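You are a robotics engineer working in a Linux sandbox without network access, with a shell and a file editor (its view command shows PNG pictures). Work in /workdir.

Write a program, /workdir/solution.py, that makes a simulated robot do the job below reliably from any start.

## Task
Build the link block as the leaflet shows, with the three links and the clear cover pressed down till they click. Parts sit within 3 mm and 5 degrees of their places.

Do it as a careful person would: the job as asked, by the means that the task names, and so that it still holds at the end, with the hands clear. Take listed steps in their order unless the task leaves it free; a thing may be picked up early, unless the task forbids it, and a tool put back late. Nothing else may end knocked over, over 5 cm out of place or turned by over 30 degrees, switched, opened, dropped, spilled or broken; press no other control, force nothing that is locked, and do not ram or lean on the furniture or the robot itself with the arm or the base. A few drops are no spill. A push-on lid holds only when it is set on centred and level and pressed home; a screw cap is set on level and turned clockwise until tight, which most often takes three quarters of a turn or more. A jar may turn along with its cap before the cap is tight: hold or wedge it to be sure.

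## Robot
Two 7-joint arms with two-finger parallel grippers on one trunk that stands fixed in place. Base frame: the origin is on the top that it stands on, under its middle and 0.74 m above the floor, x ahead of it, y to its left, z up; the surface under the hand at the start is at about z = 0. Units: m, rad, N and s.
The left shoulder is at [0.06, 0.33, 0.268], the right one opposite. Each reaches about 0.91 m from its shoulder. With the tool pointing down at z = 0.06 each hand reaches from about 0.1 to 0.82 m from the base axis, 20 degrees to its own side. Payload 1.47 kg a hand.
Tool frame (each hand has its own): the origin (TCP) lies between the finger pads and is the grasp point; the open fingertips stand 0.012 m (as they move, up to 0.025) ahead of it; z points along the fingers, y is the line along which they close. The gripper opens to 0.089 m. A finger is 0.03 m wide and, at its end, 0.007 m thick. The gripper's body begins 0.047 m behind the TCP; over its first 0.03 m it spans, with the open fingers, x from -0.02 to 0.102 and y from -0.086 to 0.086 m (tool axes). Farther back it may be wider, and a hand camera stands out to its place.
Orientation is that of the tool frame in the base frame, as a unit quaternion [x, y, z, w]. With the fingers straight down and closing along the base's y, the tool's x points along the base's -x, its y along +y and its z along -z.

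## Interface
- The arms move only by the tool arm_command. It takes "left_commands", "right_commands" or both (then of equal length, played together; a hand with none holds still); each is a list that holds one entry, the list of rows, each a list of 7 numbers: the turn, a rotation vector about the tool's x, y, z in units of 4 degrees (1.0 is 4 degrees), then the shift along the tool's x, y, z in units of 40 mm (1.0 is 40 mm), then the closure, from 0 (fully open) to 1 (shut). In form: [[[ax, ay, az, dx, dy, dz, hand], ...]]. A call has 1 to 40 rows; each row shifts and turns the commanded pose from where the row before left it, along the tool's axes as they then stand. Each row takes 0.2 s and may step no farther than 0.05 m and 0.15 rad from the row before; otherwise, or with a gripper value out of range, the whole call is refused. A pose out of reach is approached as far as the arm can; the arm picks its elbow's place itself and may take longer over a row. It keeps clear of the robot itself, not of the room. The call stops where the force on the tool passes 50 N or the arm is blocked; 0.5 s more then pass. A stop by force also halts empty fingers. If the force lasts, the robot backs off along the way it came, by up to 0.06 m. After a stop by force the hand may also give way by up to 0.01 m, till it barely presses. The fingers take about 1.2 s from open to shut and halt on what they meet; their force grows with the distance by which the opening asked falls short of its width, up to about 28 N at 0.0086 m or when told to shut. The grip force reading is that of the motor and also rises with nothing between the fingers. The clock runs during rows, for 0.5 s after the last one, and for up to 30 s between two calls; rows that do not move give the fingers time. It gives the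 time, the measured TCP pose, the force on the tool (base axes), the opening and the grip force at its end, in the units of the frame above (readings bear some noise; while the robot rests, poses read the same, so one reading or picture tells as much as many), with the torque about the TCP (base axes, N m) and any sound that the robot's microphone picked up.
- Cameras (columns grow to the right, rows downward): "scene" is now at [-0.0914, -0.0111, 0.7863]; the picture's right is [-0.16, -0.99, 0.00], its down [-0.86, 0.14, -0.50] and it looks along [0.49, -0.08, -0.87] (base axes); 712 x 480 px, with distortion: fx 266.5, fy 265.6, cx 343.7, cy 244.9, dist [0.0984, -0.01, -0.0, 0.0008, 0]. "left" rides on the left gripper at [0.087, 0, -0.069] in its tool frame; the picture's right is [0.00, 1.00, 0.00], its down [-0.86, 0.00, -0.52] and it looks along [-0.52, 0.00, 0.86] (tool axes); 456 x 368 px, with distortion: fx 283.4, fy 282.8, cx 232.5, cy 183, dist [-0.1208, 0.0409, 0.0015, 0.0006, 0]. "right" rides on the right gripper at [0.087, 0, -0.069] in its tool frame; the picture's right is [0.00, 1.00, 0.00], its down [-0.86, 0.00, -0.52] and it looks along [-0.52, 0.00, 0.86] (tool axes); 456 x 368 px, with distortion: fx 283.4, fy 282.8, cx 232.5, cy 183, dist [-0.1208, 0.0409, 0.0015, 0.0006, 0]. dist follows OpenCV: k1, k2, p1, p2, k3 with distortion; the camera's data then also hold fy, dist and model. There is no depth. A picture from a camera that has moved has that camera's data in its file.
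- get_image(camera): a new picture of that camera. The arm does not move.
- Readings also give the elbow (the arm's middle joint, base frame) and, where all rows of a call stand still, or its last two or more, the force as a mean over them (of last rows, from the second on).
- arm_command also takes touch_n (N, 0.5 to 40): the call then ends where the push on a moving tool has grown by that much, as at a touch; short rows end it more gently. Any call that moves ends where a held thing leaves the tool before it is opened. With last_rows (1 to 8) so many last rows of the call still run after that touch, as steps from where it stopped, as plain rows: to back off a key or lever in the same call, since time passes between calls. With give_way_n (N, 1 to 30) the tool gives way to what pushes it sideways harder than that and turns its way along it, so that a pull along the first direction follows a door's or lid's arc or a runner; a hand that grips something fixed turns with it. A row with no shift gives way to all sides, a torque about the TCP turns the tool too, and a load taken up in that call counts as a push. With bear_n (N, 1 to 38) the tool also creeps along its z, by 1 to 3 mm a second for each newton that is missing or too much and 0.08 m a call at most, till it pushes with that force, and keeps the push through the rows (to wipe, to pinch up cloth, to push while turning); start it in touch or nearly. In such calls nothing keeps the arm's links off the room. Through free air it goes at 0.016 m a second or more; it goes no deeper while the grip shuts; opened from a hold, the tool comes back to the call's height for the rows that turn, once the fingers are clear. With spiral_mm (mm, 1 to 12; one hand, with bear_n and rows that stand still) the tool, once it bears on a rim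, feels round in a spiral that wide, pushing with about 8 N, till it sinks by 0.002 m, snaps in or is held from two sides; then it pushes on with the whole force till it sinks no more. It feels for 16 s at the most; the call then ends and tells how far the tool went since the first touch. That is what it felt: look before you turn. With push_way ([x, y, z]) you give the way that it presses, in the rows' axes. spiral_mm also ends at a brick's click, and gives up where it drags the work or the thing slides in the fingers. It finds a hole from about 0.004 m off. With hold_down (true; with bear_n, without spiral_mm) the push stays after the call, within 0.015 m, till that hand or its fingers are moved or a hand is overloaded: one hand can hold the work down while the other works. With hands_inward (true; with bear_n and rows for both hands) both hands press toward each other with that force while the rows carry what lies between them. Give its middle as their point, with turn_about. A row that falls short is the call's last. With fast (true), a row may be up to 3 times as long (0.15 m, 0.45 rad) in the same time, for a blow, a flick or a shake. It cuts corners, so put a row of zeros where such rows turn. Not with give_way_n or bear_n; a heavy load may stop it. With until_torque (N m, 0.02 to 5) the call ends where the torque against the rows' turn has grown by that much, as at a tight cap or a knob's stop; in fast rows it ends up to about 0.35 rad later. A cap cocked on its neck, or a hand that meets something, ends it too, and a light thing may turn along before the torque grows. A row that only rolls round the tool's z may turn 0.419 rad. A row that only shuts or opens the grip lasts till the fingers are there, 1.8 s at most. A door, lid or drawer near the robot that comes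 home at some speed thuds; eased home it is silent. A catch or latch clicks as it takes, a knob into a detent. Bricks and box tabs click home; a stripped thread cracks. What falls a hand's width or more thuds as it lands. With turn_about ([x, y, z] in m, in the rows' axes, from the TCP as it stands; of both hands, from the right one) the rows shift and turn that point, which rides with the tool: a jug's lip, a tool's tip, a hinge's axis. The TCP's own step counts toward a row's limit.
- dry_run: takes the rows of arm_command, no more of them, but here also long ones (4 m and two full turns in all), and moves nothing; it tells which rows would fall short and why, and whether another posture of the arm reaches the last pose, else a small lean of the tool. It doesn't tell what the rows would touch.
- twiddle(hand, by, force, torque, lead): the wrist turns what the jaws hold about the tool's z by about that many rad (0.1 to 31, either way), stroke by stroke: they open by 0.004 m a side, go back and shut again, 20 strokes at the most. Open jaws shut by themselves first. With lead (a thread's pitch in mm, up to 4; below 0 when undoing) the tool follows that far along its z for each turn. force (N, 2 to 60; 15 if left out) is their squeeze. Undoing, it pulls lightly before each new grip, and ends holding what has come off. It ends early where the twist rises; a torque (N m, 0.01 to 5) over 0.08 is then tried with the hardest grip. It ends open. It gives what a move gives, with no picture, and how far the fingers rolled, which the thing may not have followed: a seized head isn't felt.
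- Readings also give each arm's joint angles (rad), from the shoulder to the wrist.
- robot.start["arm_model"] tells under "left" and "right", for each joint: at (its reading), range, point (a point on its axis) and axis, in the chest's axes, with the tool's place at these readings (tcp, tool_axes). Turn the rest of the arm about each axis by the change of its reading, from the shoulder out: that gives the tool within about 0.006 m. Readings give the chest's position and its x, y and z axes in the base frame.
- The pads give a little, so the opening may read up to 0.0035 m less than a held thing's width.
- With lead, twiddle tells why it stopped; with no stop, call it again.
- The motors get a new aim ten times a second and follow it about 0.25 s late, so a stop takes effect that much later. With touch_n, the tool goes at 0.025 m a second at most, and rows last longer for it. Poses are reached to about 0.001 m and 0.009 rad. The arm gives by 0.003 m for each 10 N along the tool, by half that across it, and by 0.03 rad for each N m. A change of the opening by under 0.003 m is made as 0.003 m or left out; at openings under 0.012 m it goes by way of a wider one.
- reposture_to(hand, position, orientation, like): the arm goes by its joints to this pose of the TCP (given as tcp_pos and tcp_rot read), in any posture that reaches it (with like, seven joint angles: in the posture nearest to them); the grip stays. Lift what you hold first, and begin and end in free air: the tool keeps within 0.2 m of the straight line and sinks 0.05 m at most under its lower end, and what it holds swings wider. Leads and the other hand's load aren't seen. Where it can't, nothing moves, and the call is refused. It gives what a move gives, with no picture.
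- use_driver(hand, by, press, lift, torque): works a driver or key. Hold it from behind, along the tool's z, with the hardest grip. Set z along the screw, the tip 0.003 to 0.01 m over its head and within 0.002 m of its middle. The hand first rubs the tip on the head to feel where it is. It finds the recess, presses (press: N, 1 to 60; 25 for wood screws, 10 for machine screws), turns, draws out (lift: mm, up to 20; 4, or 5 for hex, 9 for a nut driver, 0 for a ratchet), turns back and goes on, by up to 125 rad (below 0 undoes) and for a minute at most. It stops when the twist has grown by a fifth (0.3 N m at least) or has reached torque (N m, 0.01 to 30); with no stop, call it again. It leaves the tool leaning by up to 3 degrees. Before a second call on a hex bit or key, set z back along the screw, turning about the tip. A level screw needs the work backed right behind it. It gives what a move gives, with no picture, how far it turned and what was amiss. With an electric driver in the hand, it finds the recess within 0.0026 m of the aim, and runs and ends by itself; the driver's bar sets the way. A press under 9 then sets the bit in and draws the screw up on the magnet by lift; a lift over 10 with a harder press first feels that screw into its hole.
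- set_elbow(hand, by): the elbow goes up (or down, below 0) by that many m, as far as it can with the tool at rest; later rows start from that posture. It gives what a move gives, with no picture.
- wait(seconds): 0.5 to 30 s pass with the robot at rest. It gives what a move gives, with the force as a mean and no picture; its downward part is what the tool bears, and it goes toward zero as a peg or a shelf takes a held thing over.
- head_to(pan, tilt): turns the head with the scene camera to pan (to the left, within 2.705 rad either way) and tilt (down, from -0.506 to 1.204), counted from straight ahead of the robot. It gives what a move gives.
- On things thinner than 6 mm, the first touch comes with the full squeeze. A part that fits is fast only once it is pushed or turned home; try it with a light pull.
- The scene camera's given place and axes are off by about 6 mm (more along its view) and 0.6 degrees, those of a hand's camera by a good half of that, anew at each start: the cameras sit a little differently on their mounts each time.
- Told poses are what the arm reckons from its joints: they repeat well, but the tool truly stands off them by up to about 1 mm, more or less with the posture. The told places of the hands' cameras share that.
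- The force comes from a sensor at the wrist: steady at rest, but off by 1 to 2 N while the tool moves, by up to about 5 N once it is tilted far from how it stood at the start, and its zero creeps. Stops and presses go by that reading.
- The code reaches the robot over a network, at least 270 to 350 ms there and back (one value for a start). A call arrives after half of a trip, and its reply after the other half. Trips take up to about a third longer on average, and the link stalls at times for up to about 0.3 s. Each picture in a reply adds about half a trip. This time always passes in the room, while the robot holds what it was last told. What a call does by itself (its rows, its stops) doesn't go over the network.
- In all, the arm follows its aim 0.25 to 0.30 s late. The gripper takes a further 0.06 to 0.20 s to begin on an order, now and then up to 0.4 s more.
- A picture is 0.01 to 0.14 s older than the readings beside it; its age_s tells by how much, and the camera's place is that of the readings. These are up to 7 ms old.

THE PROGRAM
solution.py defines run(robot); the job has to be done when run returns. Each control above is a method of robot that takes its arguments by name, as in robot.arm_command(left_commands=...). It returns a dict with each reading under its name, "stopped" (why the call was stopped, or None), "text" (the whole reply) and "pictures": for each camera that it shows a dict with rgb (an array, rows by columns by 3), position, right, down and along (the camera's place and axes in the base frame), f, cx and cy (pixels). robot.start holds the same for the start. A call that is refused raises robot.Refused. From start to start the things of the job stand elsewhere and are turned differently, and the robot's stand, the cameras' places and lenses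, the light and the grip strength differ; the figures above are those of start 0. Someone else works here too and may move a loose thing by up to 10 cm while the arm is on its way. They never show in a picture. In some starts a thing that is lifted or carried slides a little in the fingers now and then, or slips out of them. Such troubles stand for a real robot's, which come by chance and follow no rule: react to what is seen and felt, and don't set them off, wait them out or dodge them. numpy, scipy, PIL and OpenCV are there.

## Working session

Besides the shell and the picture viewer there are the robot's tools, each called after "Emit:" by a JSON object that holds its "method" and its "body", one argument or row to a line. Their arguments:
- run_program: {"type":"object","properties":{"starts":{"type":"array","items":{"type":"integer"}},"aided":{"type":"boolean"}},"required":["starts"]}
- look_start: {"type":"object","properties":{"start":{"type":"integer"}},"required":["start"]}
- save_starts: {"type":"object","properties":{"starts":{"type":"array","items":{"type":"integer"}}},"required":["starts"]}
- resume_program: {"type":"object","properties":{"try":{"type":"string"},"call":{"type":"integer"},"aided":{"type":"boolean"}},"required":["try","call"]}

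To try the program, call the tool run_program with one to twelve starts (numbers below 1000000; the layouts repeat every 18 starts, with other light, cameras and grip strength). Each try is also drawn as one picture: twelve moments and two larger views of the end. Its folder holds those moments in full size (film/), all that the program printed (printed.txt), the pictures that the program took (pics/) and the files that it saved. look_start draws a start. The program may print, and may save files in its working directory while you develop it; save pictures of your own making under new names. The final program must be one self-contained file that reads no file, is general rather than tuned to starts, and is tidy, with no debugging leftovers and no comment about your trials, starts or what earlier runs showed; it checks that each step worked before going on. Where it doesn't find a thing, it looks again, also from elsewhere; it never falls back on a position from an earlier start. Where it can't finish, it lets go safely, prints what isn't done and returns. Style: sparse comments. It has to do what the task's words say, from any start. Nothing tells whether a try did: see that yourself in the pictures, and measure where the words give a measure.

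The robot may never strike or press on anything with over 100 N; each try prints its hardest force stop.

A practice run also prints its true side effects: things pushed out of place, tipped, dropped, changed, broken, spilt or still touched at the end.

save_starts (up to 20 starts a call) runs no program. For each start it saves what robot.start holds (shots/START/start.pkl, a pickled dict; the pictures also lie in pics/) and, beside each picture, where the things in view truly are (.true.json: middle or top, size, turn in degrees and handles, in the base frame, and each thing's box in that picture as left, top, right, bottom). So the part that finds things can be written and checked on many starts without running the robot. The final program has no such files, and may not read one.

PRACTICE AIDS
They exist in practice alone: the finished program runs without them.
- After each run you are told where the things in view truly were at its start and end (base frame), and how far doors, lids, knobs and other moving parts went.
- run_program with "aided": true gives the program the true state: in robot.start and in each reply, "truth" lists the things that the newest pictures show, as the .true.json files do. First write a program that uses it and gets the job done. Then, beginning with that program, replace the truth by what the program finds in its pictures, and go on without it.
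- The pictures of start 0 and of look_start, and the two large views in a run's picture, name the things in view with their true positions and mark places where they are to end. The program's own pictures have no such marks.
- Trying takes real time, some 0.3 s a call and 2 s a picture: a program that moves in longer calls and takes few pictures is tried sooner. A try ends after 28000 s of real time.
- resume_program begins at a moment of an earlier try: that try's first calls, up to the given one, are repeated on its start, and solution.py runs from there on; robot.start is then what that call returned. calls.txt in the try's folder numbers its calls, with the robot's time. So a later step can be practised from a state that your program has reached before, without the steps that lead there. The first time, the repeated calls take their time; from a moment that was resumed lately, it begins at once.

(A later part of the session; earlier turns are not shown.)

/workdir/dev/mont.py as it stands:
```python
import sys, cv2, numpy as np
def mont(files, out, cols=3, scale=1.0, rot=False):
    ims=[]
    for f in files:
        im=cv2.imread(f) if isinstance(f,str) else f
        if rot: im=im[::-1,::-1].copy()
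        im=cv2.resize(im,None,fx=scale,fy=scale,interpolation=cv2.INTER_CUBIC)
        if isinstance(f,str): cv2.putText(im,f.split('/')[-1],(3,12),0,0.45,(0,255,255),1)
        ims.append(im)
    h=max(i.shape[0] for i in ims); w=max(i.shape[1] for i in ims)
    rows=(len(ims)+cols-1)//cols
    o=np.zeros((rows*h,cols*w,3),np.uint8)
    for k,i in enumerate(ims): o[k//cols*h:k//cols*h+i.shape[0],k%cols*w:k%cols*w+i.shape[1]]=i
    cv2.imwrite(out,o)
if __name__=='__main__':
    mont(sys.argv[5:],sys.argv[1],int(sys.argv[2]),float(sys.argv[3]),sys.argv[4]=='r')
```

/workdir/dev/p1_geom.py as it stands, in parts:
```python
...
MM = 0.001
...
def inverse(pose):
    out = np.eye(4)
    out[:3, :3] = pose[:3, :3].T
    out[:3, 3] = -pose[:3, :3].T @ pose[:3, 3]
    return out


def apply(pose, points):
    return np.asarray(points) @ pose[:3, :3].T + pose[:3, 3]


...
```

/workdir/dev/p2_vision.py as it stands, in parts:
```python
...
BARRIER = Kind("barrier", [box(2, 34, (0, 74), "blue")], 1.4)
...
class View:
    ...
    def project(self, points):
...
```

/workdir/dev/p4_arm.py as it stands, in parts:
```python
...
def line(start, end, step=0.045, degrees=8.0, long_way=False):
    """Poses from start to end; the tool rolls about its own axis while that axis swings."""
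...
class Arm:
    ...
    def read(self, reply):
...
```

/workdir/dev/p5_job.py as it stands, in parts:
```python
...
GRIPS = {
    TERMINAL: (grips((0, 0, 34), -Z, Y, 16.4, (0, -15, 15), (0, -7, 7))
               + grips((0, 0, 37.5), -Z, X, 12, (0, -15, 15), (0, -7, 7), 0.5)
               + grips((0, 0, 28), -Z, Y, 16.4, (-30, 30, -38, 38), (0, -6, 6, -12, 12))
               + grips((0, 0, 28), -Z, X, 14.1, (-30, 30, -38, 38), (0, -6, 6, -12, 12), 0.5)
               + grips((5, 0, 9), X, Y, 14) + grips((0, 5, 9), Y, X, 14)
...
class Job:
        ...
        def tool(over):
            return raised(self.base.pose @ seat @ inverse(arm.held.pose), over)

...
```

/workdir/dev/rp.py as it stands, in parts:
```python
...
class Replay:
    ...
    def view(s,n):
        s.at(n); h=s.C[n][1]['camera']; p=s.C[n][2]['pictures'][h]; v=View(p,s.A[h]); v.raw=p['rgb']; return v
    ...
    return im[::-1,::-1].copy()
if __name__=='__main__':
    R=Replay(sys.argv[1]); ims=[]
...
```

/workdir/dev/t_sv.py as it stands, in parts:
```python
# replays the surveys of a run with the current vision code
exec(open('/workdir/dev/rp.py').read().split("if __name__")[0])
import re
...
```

```bash
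cd /workdir && awk '/take link/{f=1} f' runs/017_start67/notes.txt | grep -v -E "  base|  above" | cut -c1-190
```

```text
146/309 take link left T14+ [335. 175.  23.]
150/315   part (0.1 -0.3 0.0|0.0 0.0 -0.1) 1.48
153/321   grip w 14.0 (0.1 -0.5 0.5|-0.1 -0.0 -0.1) [0.2 1.5 0.2]
155/323 TROUBLE the left arm was stopped: stopped (left hand): the held thing left the tool; the commanded pose is now the measured one
178/383 survey [('l?', np.float64(1.47), [338.0, 198.0, 26.0], 88), ('l', np.float64(1.41), [384.0, 248.0, 9.0], 89), ('l', np.float64(1.33), [335.0, 100.0, 23.0], 0), ('b', np.float64(1.59)
178/383 take link left T14+ [335. 100.  23.]
182/406   part (0.0 -1.1 0.0|0.0 -0.0 -0.5) 1.47
185/412   grip w 14.0 (0.7 -0.2 0.1|0.1 0.2 0.1) [0.9 1.5 0.4]
186/413 TROUBLE the left hand did not get where it should: stopped in row 2 (left hand): the held thing left the tool; the commanded pose is now the measured one
210/469 survey [('l?', np.float64(1.48), [329.0, 106.0, 25.0], 90), ('l', np.float64(1.46), [383.0, 248.0, 7.0], 90), ('l?', np.float64(1.4), [338.0, 197.0, 25.0], 90), ('b', np.float64(1.58
210/469 take link left S62- [383. 248.   7.]
215/492   part (0.5 0.7 0.0|0.0 0.0 -0.1) 1.37
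218/497 TROUBLE a finger met something beside the link
242/548 survey [('l?', np.float64(1.52), [329.0, 106.0, 25.0], 90), ('l?', np.float64(1.51), [338.0, 197.0, 25.0], 90), ('l?', np.float64(1.42), [442.0, 263.0, 7.0], 90), ('b', np.float64(1.
249/576   examined link 3 1.42 ('(0.3 -0.0 0.0|-0.0 0.0 -0.3)', [442.0, 263.0, 7.0], [-1.0, 0.0, 0.0])
249/576 take link left S62+ [442. 263.   7.]
252/583   part (-0.0 -0.0 0.2|-0.0 -0.1 -0.0) 1.39
255/589   grip w 61.9 (0.4 -0.0 0.3|-0.2 -0.1 -0.1) [ 0.7 -0.2  1. ]
256/590 meeting cost 1.36 grip T14+ [360.   0. 140.] [0.0, -0.71, -0.71]
261/600   offered (-0.2 0.8 6.1|-0.6 -0.0 -0.1) 1.31
264/605   grip w 14.8 (-0.3 -0.7 0.1|0.4 0.0 0.0) [0.  0.1 0.6]
273/620   touch -1.2 (0.5 0.3 -1.2|-0.2 0.3 -0.1) [-2.9 -0.6  6.4]
274/623   press -2.4 [-9.9 -4.9 22.8] snap
286/648   examined link 3 1.54 ('(0.3 -0.5 0.0|0.0 0.0 -0.2)', [338.0, 197.0, 25.0], [-1.0, 0.0, 0.0])
286/648 take link left S62+ [338. 197.  25.]
289/654   part (0.1 -0.0 0.2|-0.3 -0.3 -0.1) 1.52
292/661   grip w 61.9 (0.1 -0.3 -0.1|-0.0 -0.3 0.2) [ 0.7 -0.1  0.8]
293/662 meeting cost 1.52 grip T14+ [360.   0. 140.] [0.0, -0.71, -0.71]
297/674   offered (-1.6 -0.1 2.4|-0.9 0.1 0.4) 1.26
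300/679   grip w 14.0 (-0.6 0.4 -0.1|0.0 -0.4 0.0) [-0.2  0.   0.6]
309/696   touch -1.0 (-0.1 0.1 -1.0|0.0 -0.2 -0.1) [-0.5 -0.1  1.8]
310/698   press -2.1 [-9.4 -5.7 23.4] snap
320/719   examined link 3 1.52 ('(0.3 -0.8 0.0|-0.0 -0.0 -0.1)', [329.0, 105.0, 25.0], [-1.0, 0.0, 0.0])
320/719 take link left S62+ [329. 105.  25.]
323/726   part (0.0 -0.1 0.3|-0.4 -0.2 -0.1) 1.51
326/732   grip w 61.9 (0.4 -0.4 -0.4|-0.0 0.1 -0.0) [ 0.7 -0.3  0.7]
327/733 meeting cost 2.25 grip T14+ [360.   0. 140.] [0.0, -0.71, -0.71]
331/744   offered (-1.5 -0.4 2.1|-0.1 -0.1 0.5) 1.33
334/750   grip w 14.0 (-0.2 0.1 -0.4|0.0 0.1 -0.2) [-0.4  0.1  0.6]
342/766   touch -1.2 (-0.3 0.4 -1.2|-0.3 0.1 0.2) [-0.6 -0.4  1.7]
343/768   press -2.4 [-7.9 -9.3 19.4] snap
346/773 take barrier right T4- [ 257. -505.   41.]
349/778   part (0.7 -0.4 0.0|0.0 0.0 -1.5) 1.34
352/783   grip w 4.5 (0.1 -0.2 0.2|0.1 0.3 -0.7) [ 0.2 -1.4  0.7]
358/795   touch -0.2 (1.1 -0.1 -0.2|-0.1 -0.0 -0.1) [-1.4 -1.4  8.1]
362/800   seated (-0.6 0.2 6.1|0.0 0.0 0.0) 1.22
368/820   examined barrier 3 1.52 ('(1.2 1.1 0.0|0.0 0.0 -0.1)', [298.0, -182.0, 49.0], [0.0, 0.0, 1.0])
368/820 take barrier right T4+/15 [ 258. -415.   41.]
372/830   part (0.0 -0.9 0.0|0.0 0.0 0.5) 1.56
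375/835   grip w 3.9 (-0.0 0.5 -0.4|0.2 -0.2 -0.2) [0.3 0.2 0.6]
381/850   touch 20.9 (0.7 0.8 20.9|-0.0 -0.1 -0.2) [1.  0.7 0.7]
382/852   press 20.6 [ 1.7 -2.6 13.1] 
383/870   spiral 16.8 (0.3 -2.1 16.8|-0.0 -0.4 -0.4)
384/872   press 17.1 [ 2.5 -4.7 12.8] 
390/881   touch 27.0 (1.2 0.3 27.0|0.0 0.1 -0.3) [0.  0.6 0.3]
391/883   press 17.2 [ 2.2 -2.7 14.2] 
392/900   spiral 16.8 (-0.3 3.0 16.8|-0.7 -0.2 0.3)
393/902   press 16.6 [ 1.6 -2.5 12. ] 
395/905 set down right [221.5 -98.5  92.4] [-0.18, -0.18, -0.97]
396/913 TROUBLE the right hand did not get where it should: stopped in row 36 (right hand): the held thing left the tool; the commanded pose is now the measured one
419/972 survey [('b', np.float64(1.5), [216.0, -110.0, 2.0], 90), ('c?', np.float64(1.58), [384.0, -531.0, 61.0], 90)]
419/972 take barrier right S68- [ 216. -110.    2.]
422/990   part (0.3 0.1 0.0|-0.0 -0.0 0.0) 1.63
425/996   grip w 68.0 (0.2 0.4 0.1|0.1 -0.0 -0.1) [-0.1  0.9  1.1]
427/998 meeting cost 1.96 grip T4- [360.   0. 140.] [0.0, 0.71, -0.71]
428/1000 TROUBLE the right arm was stopped: stopped (right hand): the held thing left the tool; the commanded pose is now the measured one
451/1058 survey [('b', np.float64(1.34), [242.0, -36.0, 4.0], 86), ('c?', np.float64(1.58), [384.0, -532.0, 61.0], 90)]
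457/1085   examined barrier 3 1.4 ('(2.3 -35.3 -0.0|-3.9 2.6 0.6)', [244.0, -72.0, 2.0], [-1.0, 0.0, 0.0])
457/1085 take barrier right S68- [244. -72.   2.]
460/1092   part (0.0 -0.1 0.0|-0.2 0.1 -0.0) 1.42
463/1099   grip w 68.0 (0.3 -0.1 -0.4|-0.1 -0.0 -0.2) [0.2 1.  0.9]
464/1100 meeting cost 1.86 grip T4- [360.   0. 140.] [0.0, 0.71, -0.71]
465/1102 TROUBLE the right hand did not get where it should: stopped in row 6 (right hand): the held thing left the tool; the commanded pose is now the measured one
488/1159 survey [('b', np.float64(1.19), [405.0, 73.0, 2.0], 90), ('c?', np.float64(1.51), [384.0, -531.0, 61.0], 90)]
495/1184   examined barrier 3 1.49 ('(45.6 -33.0 9.2|11.2 12.4 90.3)', [408.0, 72.0, 12.0], [-0.97, 0.26, 0.02])
495/1184 take barrier left S68+ [408.  72.  12.]
498/1190   part (0.1 0.1 0.1|-0.1 -0.1 0.1) 1.62
501/1196   grip w 0.0 (0.1 -0.7 -0.1|0.2 -0.2 -0.1) [ 0.4 -1.4  1. ]
503/1200 TROUBLE the fingers did not close right on the barrier
527/1253 survey [('b', np.float64(1.54), [458.0, 77.0, 2.0], 90), ('c?', np.float64(1.58), [384.0, -531.0, 61.0], 90)]
527/1253 take barrier left S68- [458.  77.   2.]
531/1270   part (-0.8 -0.1 0.0|-0.0 0.0 -0.2) 1.52
535/1278   grip w 68.0 (0.0 -0.2 0.2|0.2 0.0 0.2) [ 0.5 -1.2  1.2]
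536/1279 meeting cost 2.49 grip T4+ [360.   0. 140.] [0.0, -0.71, -0.71]
537/1285 TROUBLE the left hand did not get where it should: stopped in row 26 (left hand): the held thing left the tool; the commanded pose is now the measured one
560/1343 survey [('b', np.float64(1.48), [390.0, -69.0, 2.0], 90), ('c?', np.float64(1.54), [384.0, -532.0, 61.0], 90)]
560/1343 take barrier right S68+ [390. -69.   2.]
563/1360   part (0.7 0.3 0.0|-0.0 -0.0 0.3) 1.49
566/1367   grip w 68.0 (-0.1 -0.1 0.5|-0.2 -0.1 0.0) [0.3 0.9 0.5]
567/1368 meeting cost 1.86 grip T4- [360.   0. 140.] [0.0, 0.71, -0.71]
571/1375   offered (0.1 0.4 0.5|0.4 0.2 0.2) 1.64
574/1380   grip w 3.9 (-0.7 0.1 -0.1|-0.1 0.0 0.1) [ 0.7 -1.5  0.8]
582/1397   touch 14.9 (0.1 0.0 14.9|0.0 0.0 -0.1) [ 0.9 -0.1  0.9]
583/1399   press 0.4 [-0.2  2.3  4.8] 
586/1403   seated (0.7 -0.1 -5.2|0.0 0.0 0.0) 1.26
593/1416   examined barrier 3 1.5 ('(0.8 -1.0 0.2|0.6 -1.9 -0.1)', [248.0, -207.0, 49.0], [-0.03, 0.0, 1.0])
601/1437   examined cover 3 1.27 ('(0.2 0.2 -1.1|0.1 -0.3 -0.0)', [384.0, -531.0, 61.0], [0.0, 1.0, -0.0])
601/1437 take cover right B2-/-35 [ 384. -531.   61.]
605/1447   part (0.1 0.0 -0.2|0.3 -0.1 -0.0) 1.22
608/1453   grip w 2.8 (0.0 -0.1 0.3|-0.1 0.1 0.1) [0.2 0.5 0.5]
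609/1454 set down right [ 328.6 -558.5   66.3] [0.58, 0.58, -0.57]
611/1458   touch -1.2
619/1478   examined cover 3 1.18 ('(-0.8 1.9 0.9|-0.8 0.8 0.1)', [309.0, -460.0, 62.0], [0.0, 1.0, -0.01])
619/1478 take cover right T27+/-55 [ 309. -460.   62.]
622/1488   part (0.3 0.2 -0.5|-0.1 -0.1 -0.0) 1.18
625/1494   grip w 27.7 (-0.1 0.2 -0.3|-0.0 -0.1 0.1) [0.8 0.8 0.8]
627/1495   swing (-9.5 1.2 10.6|-0.1 -8.6 0.4) 0.46
627/1495 set down right [ 305.5 -466.1  133.5] [0.51, 0.51, -0.69]
629/1499   swing (-4.5 -1.0 5.6|0.4 -4.5 -0.6) 0.47
629/1499 set down right [ 307.4 -465.   134.8] [0.47, 0.48, -0.74]
631/1504   touch 1.1
639/1516   examined cover 3 1.33 ('(-0.5 -0.5 0.8|0.2 0.1 0.1)', [309.0, -462.0, 71.0], [0.0, -0.0, 1.0])
639/1516 take cover right T27+ [ 309. -462.   71.]
642/1521   part (0.1 0.4 0.0|0.3 -0.1 0.1) 1.27
645/1526   grip w 27.2 (-0.2 0.4 0.2|0.4 0.1 -0.2) [0.6 0.6 0.7]
651/1539   touch 2.4 (0.2 -0.5 2.4|0.0 -0.2 0.1) [-0.7  0.5 -1.3]
652/1541   press 1.4 [-8.9 -5.6 18. ] 
659/1554   fingertips (0.7 0.2 1.1|-0.1 0.1 -0.2)
660/1556   press (0.7 0.3 -0.2|-0.1 0.2 -0.2) [-10.5  -6.   26.4] snap
```

```bash
cd /workdir && for f in runs/01[457]*/notes.txt; do awk -v f=$f '/take |choose /{k=$0} /  touch.*\(/{t=$0} /spiral/{print f, substr(k,1,60), "|", substr(t,1,30), "|", $0}' $f; done | cut -c1-220; sed -n 212,222p runs/017_start67/log.txt | cut -c1-330
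```

```text
runs/014_start36/notes.txt 37/90 choose terminal left cost 0.16 grip T16- [317. 151.  2 | 51/146   touch 12.6 (0.1 -0.4  | 52/164   spiral -0.9 (-3.1 3.6 -0.9|-0.6 -0.3 0.9) the left tool went since the first touch: [-0.
runs/014_start39/notes.txt 54/145 choose terminal left cost 0.14 grip T16+ [161.  61.   | 67/166   touch 13.0 (0.0 0.6 1 | 68/184   spiral -0.4 (-1.5 1.9 -0.4|-0.6 -0.6 0.7) the left tool went since the first touch: [-0.
runs/014_start39/notes.txt 90/214 choose terminal left cost 0.17 grip T16+ [395. 338.   | 104/237   touch 13.1 (-0.2 -0. | 105/246   spiral -0.4 (-3.9 1.8 -0.4|-1.0 -2.0 0.1) the left tool went since the first touch: [-0
runs/014_start41/notes.txt 288/566 choose barrier right cost 4.66 grip S68- [ 420. -200 | 315/627   touch 17.0 (0.2 -0.5 | 316/639   spiral 2.1 (3.0 0.2 2.1|-0.7 -0.6 0.0) the left tool went since the first touch: [0.002
runs/014_start48/notes.txt 87/204 choose terminal left cost 1.57 grip T16+/30 [213. 275 | 100/228   touch 12.5 (-0.6 -0. | 101/247   spiral -1.4 (-2.2 0.4 -1.4|-0.2 0.1 -0.8) the left tool went since the first touch: [-0
runs/014_start48/notes.txt 105/251 choose terminal left cost 1.55 grip T16-/15 [172. 19 | 118/277   touch 12.5 (-0.4 0.4 | 119/281   spiral -0.4 (-0.7 0.2 -0.4|-0.2 -0.0 0.0) the left tool went since the first touch: [-0
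runs/015_start56/notes.txt 146/358 choose terminal left cost 1.46 grip T16+/-15 [195. 4 | 159/402   touch 19.4 (1.2 -1.1 | 161/412   spiral 3.9 (1.2 -5.1 3.9|-2.7 -1.2 -0.4)
runs/015_start67/notes.txt 38/88 choose terminal right cost 0.16 grip T16- [225. -45.   | 82/235   touch 15.2 (0.4 -0.2  | 84/240   spiral 1.2 (-1.0 -3.2 1.1|2.2 -1.5 0.0)
runs/015_start67/notes.txt 265/603 choose barrier right cost 1.42 grip T4- [ 258. -504. | 278/627   touch 21.5 (0.5 0.7  | 280/646   spiral 18.4 (1.9 -4.2 18.4|0.4 -0.0 -0.6)
runs/015_start67/notes.txt 265/603 choose barrier right cost 1.42 grip T4- [ 258. -504. | 288/659   touch 19.0 (1.4 0.6  | 290/678   spiral 16.4 (1.4 -2.5 16.4|0.3 -0.5 -0.4)
runs/015_start67/notes.txt 265/603 choose barrier right cost 1.42 grip T4- [ 258. -504. | 298/690   touch 16.9 (0.3 0.4  | 300/710   spiral 14.7 (0.4 -2.0 14.7|0.1 -0.1 0.4)
runs/017_start63/notes.txt 210/432 take barrier right T4-/-15 [ 278. -266.   41.] | 224/457   touch 19.8 (-0.2 0.2 | 226/476   spiral 15.1 (-0.8 -1.8 15.1|0.5 -0.5 -0.0)
runs/017_start63/notes.txt 210/432 take barrier right T4-/-15 [ 278. -266.   41.] | 234/490   touch 15.5 (-0.2 -0. | 236/509   spiral 13.5 (-0.8 -3.4 13.5|0.4 -0.8 0.0)
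runs/017_start67/notes.txt 109/244 take terminal left T12+ [391. 150.  25.] | 123/273   touch 13.3 (0.4 -0.4 | 125/277   spiral -0.5 (-0.7 2.8 -0.6|-3.5 -1.2 0.0)
runs/017_start67/notes.txt 368/820 take barrier right T4+/15 [ 258. -415.   41.] | 381/850   touch 20.9 (0.7 0.8  | 383/870   spiral 16.8 (0.3 -2.1 16.8|-0.0 -0.4 -0.4)
runs/017_start67/notes.txt 368/820 take barrier right T4+/15 [ 258. -415.   41.] | 390/881   touch 27.0 (1.2 0.3  | 392/900   spiral 16.8 (-0.3 3.0 16.8|-0.7 -0.2 0.3)
212 arm_command {'left_commands': '1 rows sum [0.0, 0.0, 0.0, 0.0, 0.0, 0.0] c=0.12'} t=487.8 [299.3 571.4 320. ] q[0.2, -0.69, -0.7, 2.21, -0.43, 1.5, -0.96] w=78.4 F[ 0.7 -0.3  0.3] 
213 arm_command {'left_commands': '9 rows sum [-0.0, 0.0, 14.81, 7.55, 1.83, 5.93] c=0.12'} t=490.6 [383.5 258.2  80.7] q[0.85, -0.23, -0.66, 2.72, -0.25, 0.62, -1.24] w=78.4 F[0.8 0.  0.2] 
214 arm_command {'left_commands': '1 rows sum [-0.02, 0.06, 0.02, 0.05, -0.02, -0.05] c=0.12'} t=491.7 [384.9 256.6  83.4] q[0.85, -0.23, -0.65, 2.71, -0.25, 0.63, -1.24] w=78.4 F[ 0.5 -0.1  0.3] 
215 get_image {'camera': 'left'}  
216 arm_command {'left_commands': '1 rows sum [0.0, -0.0, 0.03, -0.02, -0.01, 0.62] c=0.12'} t=493.3 [384.5 257.9  58.4] q[0.88, -0.14, -0.68, 2.73, -0.18, 0.53, -1.29] w=78.4 F[ 0.6 -0.2  0.3] 
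217 arm_command {'left_commands': '8 rows sum [0.02, 0.06, 0.05, 0.03, -0.0, 0.89] c=0.12', 'touch_n': 7} t=495.9 [386.  256.3  29.2] q[0.92, 0.0, -0.7, 2.74, 0.01, 0.4, -1.44] w=78.7 F[ 0.  -0.2  2.4] stopped in row 8 (left hand): the force on the tool changed by as much as was asked; the commanded pose now lies on the row's li
218 arm_command {'left_commands': '1 rows sum [0.0, 0.0, 0.0, 0.0, 0.0, -1.0] c=0.12'} t=496.9 [384.3 256.6  68.7] q[0.87, -0.18, -0.68, 2.73, -0.21, 0.56, -1.28] w=78.4 F[ 0.6 -0.2  0.2] 
219 arm_command {'left_commands': '10 rows sum [-0.04, -0.08, 0.0, -7.62, 2.72, -6.31] c=0.12'} t=499.8 [300.3 569.5 321. ] q[0.39, -0.81, -0.8, 2.19, -0.54, 1.58, -1.88] w=78.4 F[1.  0.4 0.1] 
220 arm_command {'left_commands': '12 rows sum [-1.85, 2.01, 21.34, 9.19, -7.52, -0.15] c=0.12'} t=503.0 [260.4  47.6 329.8] q[1.11, -0.34, -0.22, 2.07, 0.09, 1.54, -2.24] w=78.4 F[ 0.6 -0.3  0.3] 
221 arm_command {'left_commands': '1 rows sum [0.08, -0.07, 0.04, 0.01, 0.06, -0.0] c=0.12'} t=504.2 [260.9  51.2 330.5] q[1.1, -0.36, -0.22, 2.08, 0.09, 1.54, -2.24] w=78.4 F[ 0.7 -0.2  0.4] 
222 get_image {'camera': 'left'}  
```

```bash
cd /workdir && python dev/rp.py 017_start67 "[215,372,378,379,387,388]" 3 1 && grep -n get_image runs/017_start67/log.txt | awk -F: '$1>365 && $1<400' | cut -c1-80
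```

```text
366:366 get_image {'camera': 'right'}  
368:368 get_image {'camera': 'right'}  
372:372 get_image {'camera': 'right'}  
378:378 get_image {'camera': 'right'}  
388:388 get_image {'camera': 'right'}  
```

View /workdir/tmp/v.png

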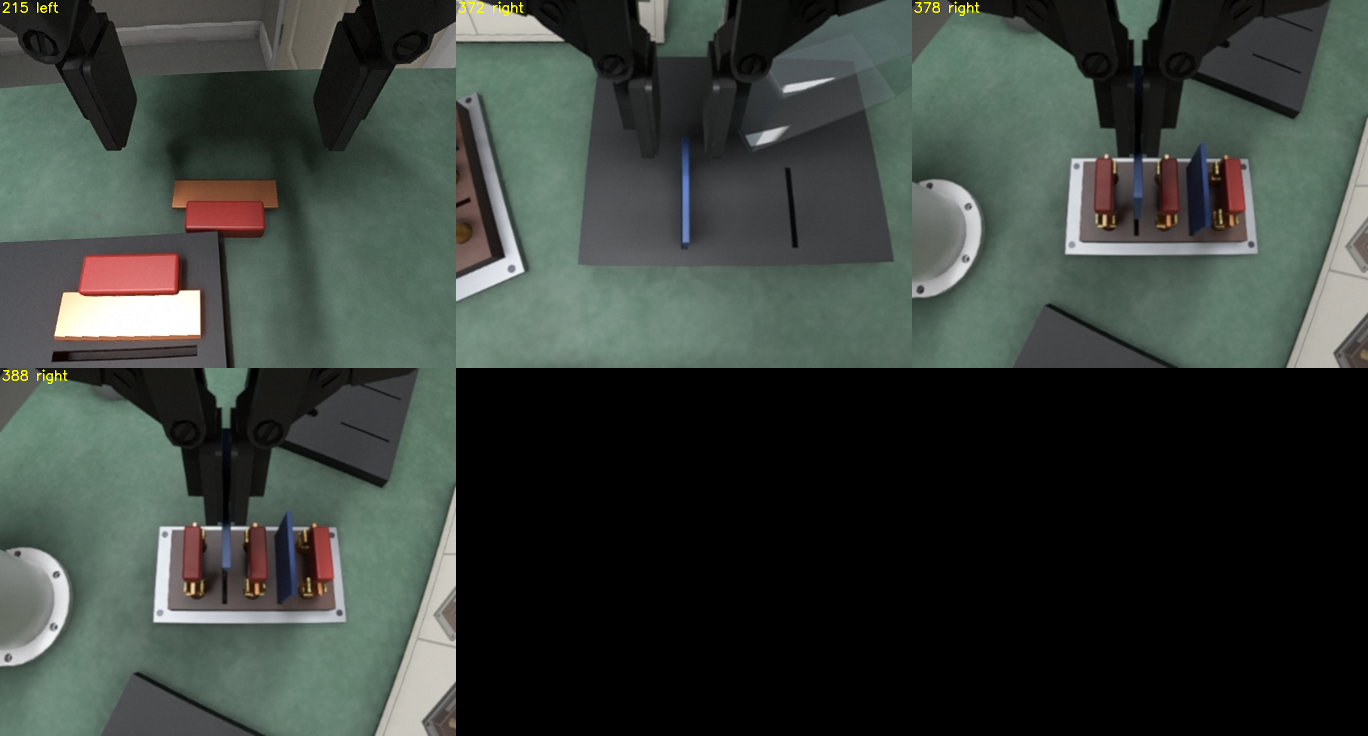

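```bash
cd /workdir && cat > dev/t_bar.py <<'EOF'
exec(open('/workdir/dev/rp.py').read().split("if __name__")[0])
import re
def cases(runs,kind):
    for d in sorted(sum((glob.glob(f'/workdir/runs/{r}*') for r in runs),[])):
        L=open(d+'/notes.txt').read().split('\n'); cur=None; R=None
        for i,l in enumerate(L):
            m=re.search(r'(choose|take) (\w+) (left|right).*?([TSB]\d+[+-]\S*)',l)
            if m: cur=[m.group(2),m.group(3),m.group(4)]
            m=re.search(r'meeting.*grip (\S+)',l)
            if m: cur[2]=m.group(1)
            if cur and cur[0]==kind.name and re.search(r'  touch [-\d.]+ \(',l):
                R=R or Replay(os.path.basename(d)); n=int(l.split('/')[0]); k=max(j for j in range(n) if R.C[j][0]=='get_image')
                g=next(g for g in GRIPS[kind] if g.tag==cur[2] and g.from_top)
                stuck=any('spiral' in x for x in L[i+1:i+3])
                yield R,k,g,stuck,l.split()[2]
if __name__=='__main__':
    ims=[]
    for R,k,g,stuck,h in cases(['014','015','017'],BARRIER):
        v=R.view(k); P=v.tool@inverse(g.pose); s=np.sign((inverse(P)@v.pose)[1,3])
        px=v.project(apply(P,np.array([(0,s*34,0),(0,s*34,74)])*MM))
        x=int(px[0,0]); im=cv2.resize(v.raw[110:260,x-14:x+15,::-1],None,fx=3,fy=3,interpolation=cv2.INTER_CUBIC)
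        for p in px: cv2.line(im,(0,int((p[1]-110+.5)*3)),(22,int((p[1]-110+.5)*3)),(0,255,255),1)
        im=im[::-1,::-1].copy()
        for j,t in enumerate((R.dir.split('/')[-2].replace('_start',':'),g.tag,h)): cv2.putText(im,t,(1,12+14*j),0,0.42,(0,0,255) if stuck else (0,255,0),1)
        ims.append(im)
    mont(ims,'/workdir/tmp/v.png',20,1)
EOF
python dev/t_bar.py
```

```text
(no output)
```

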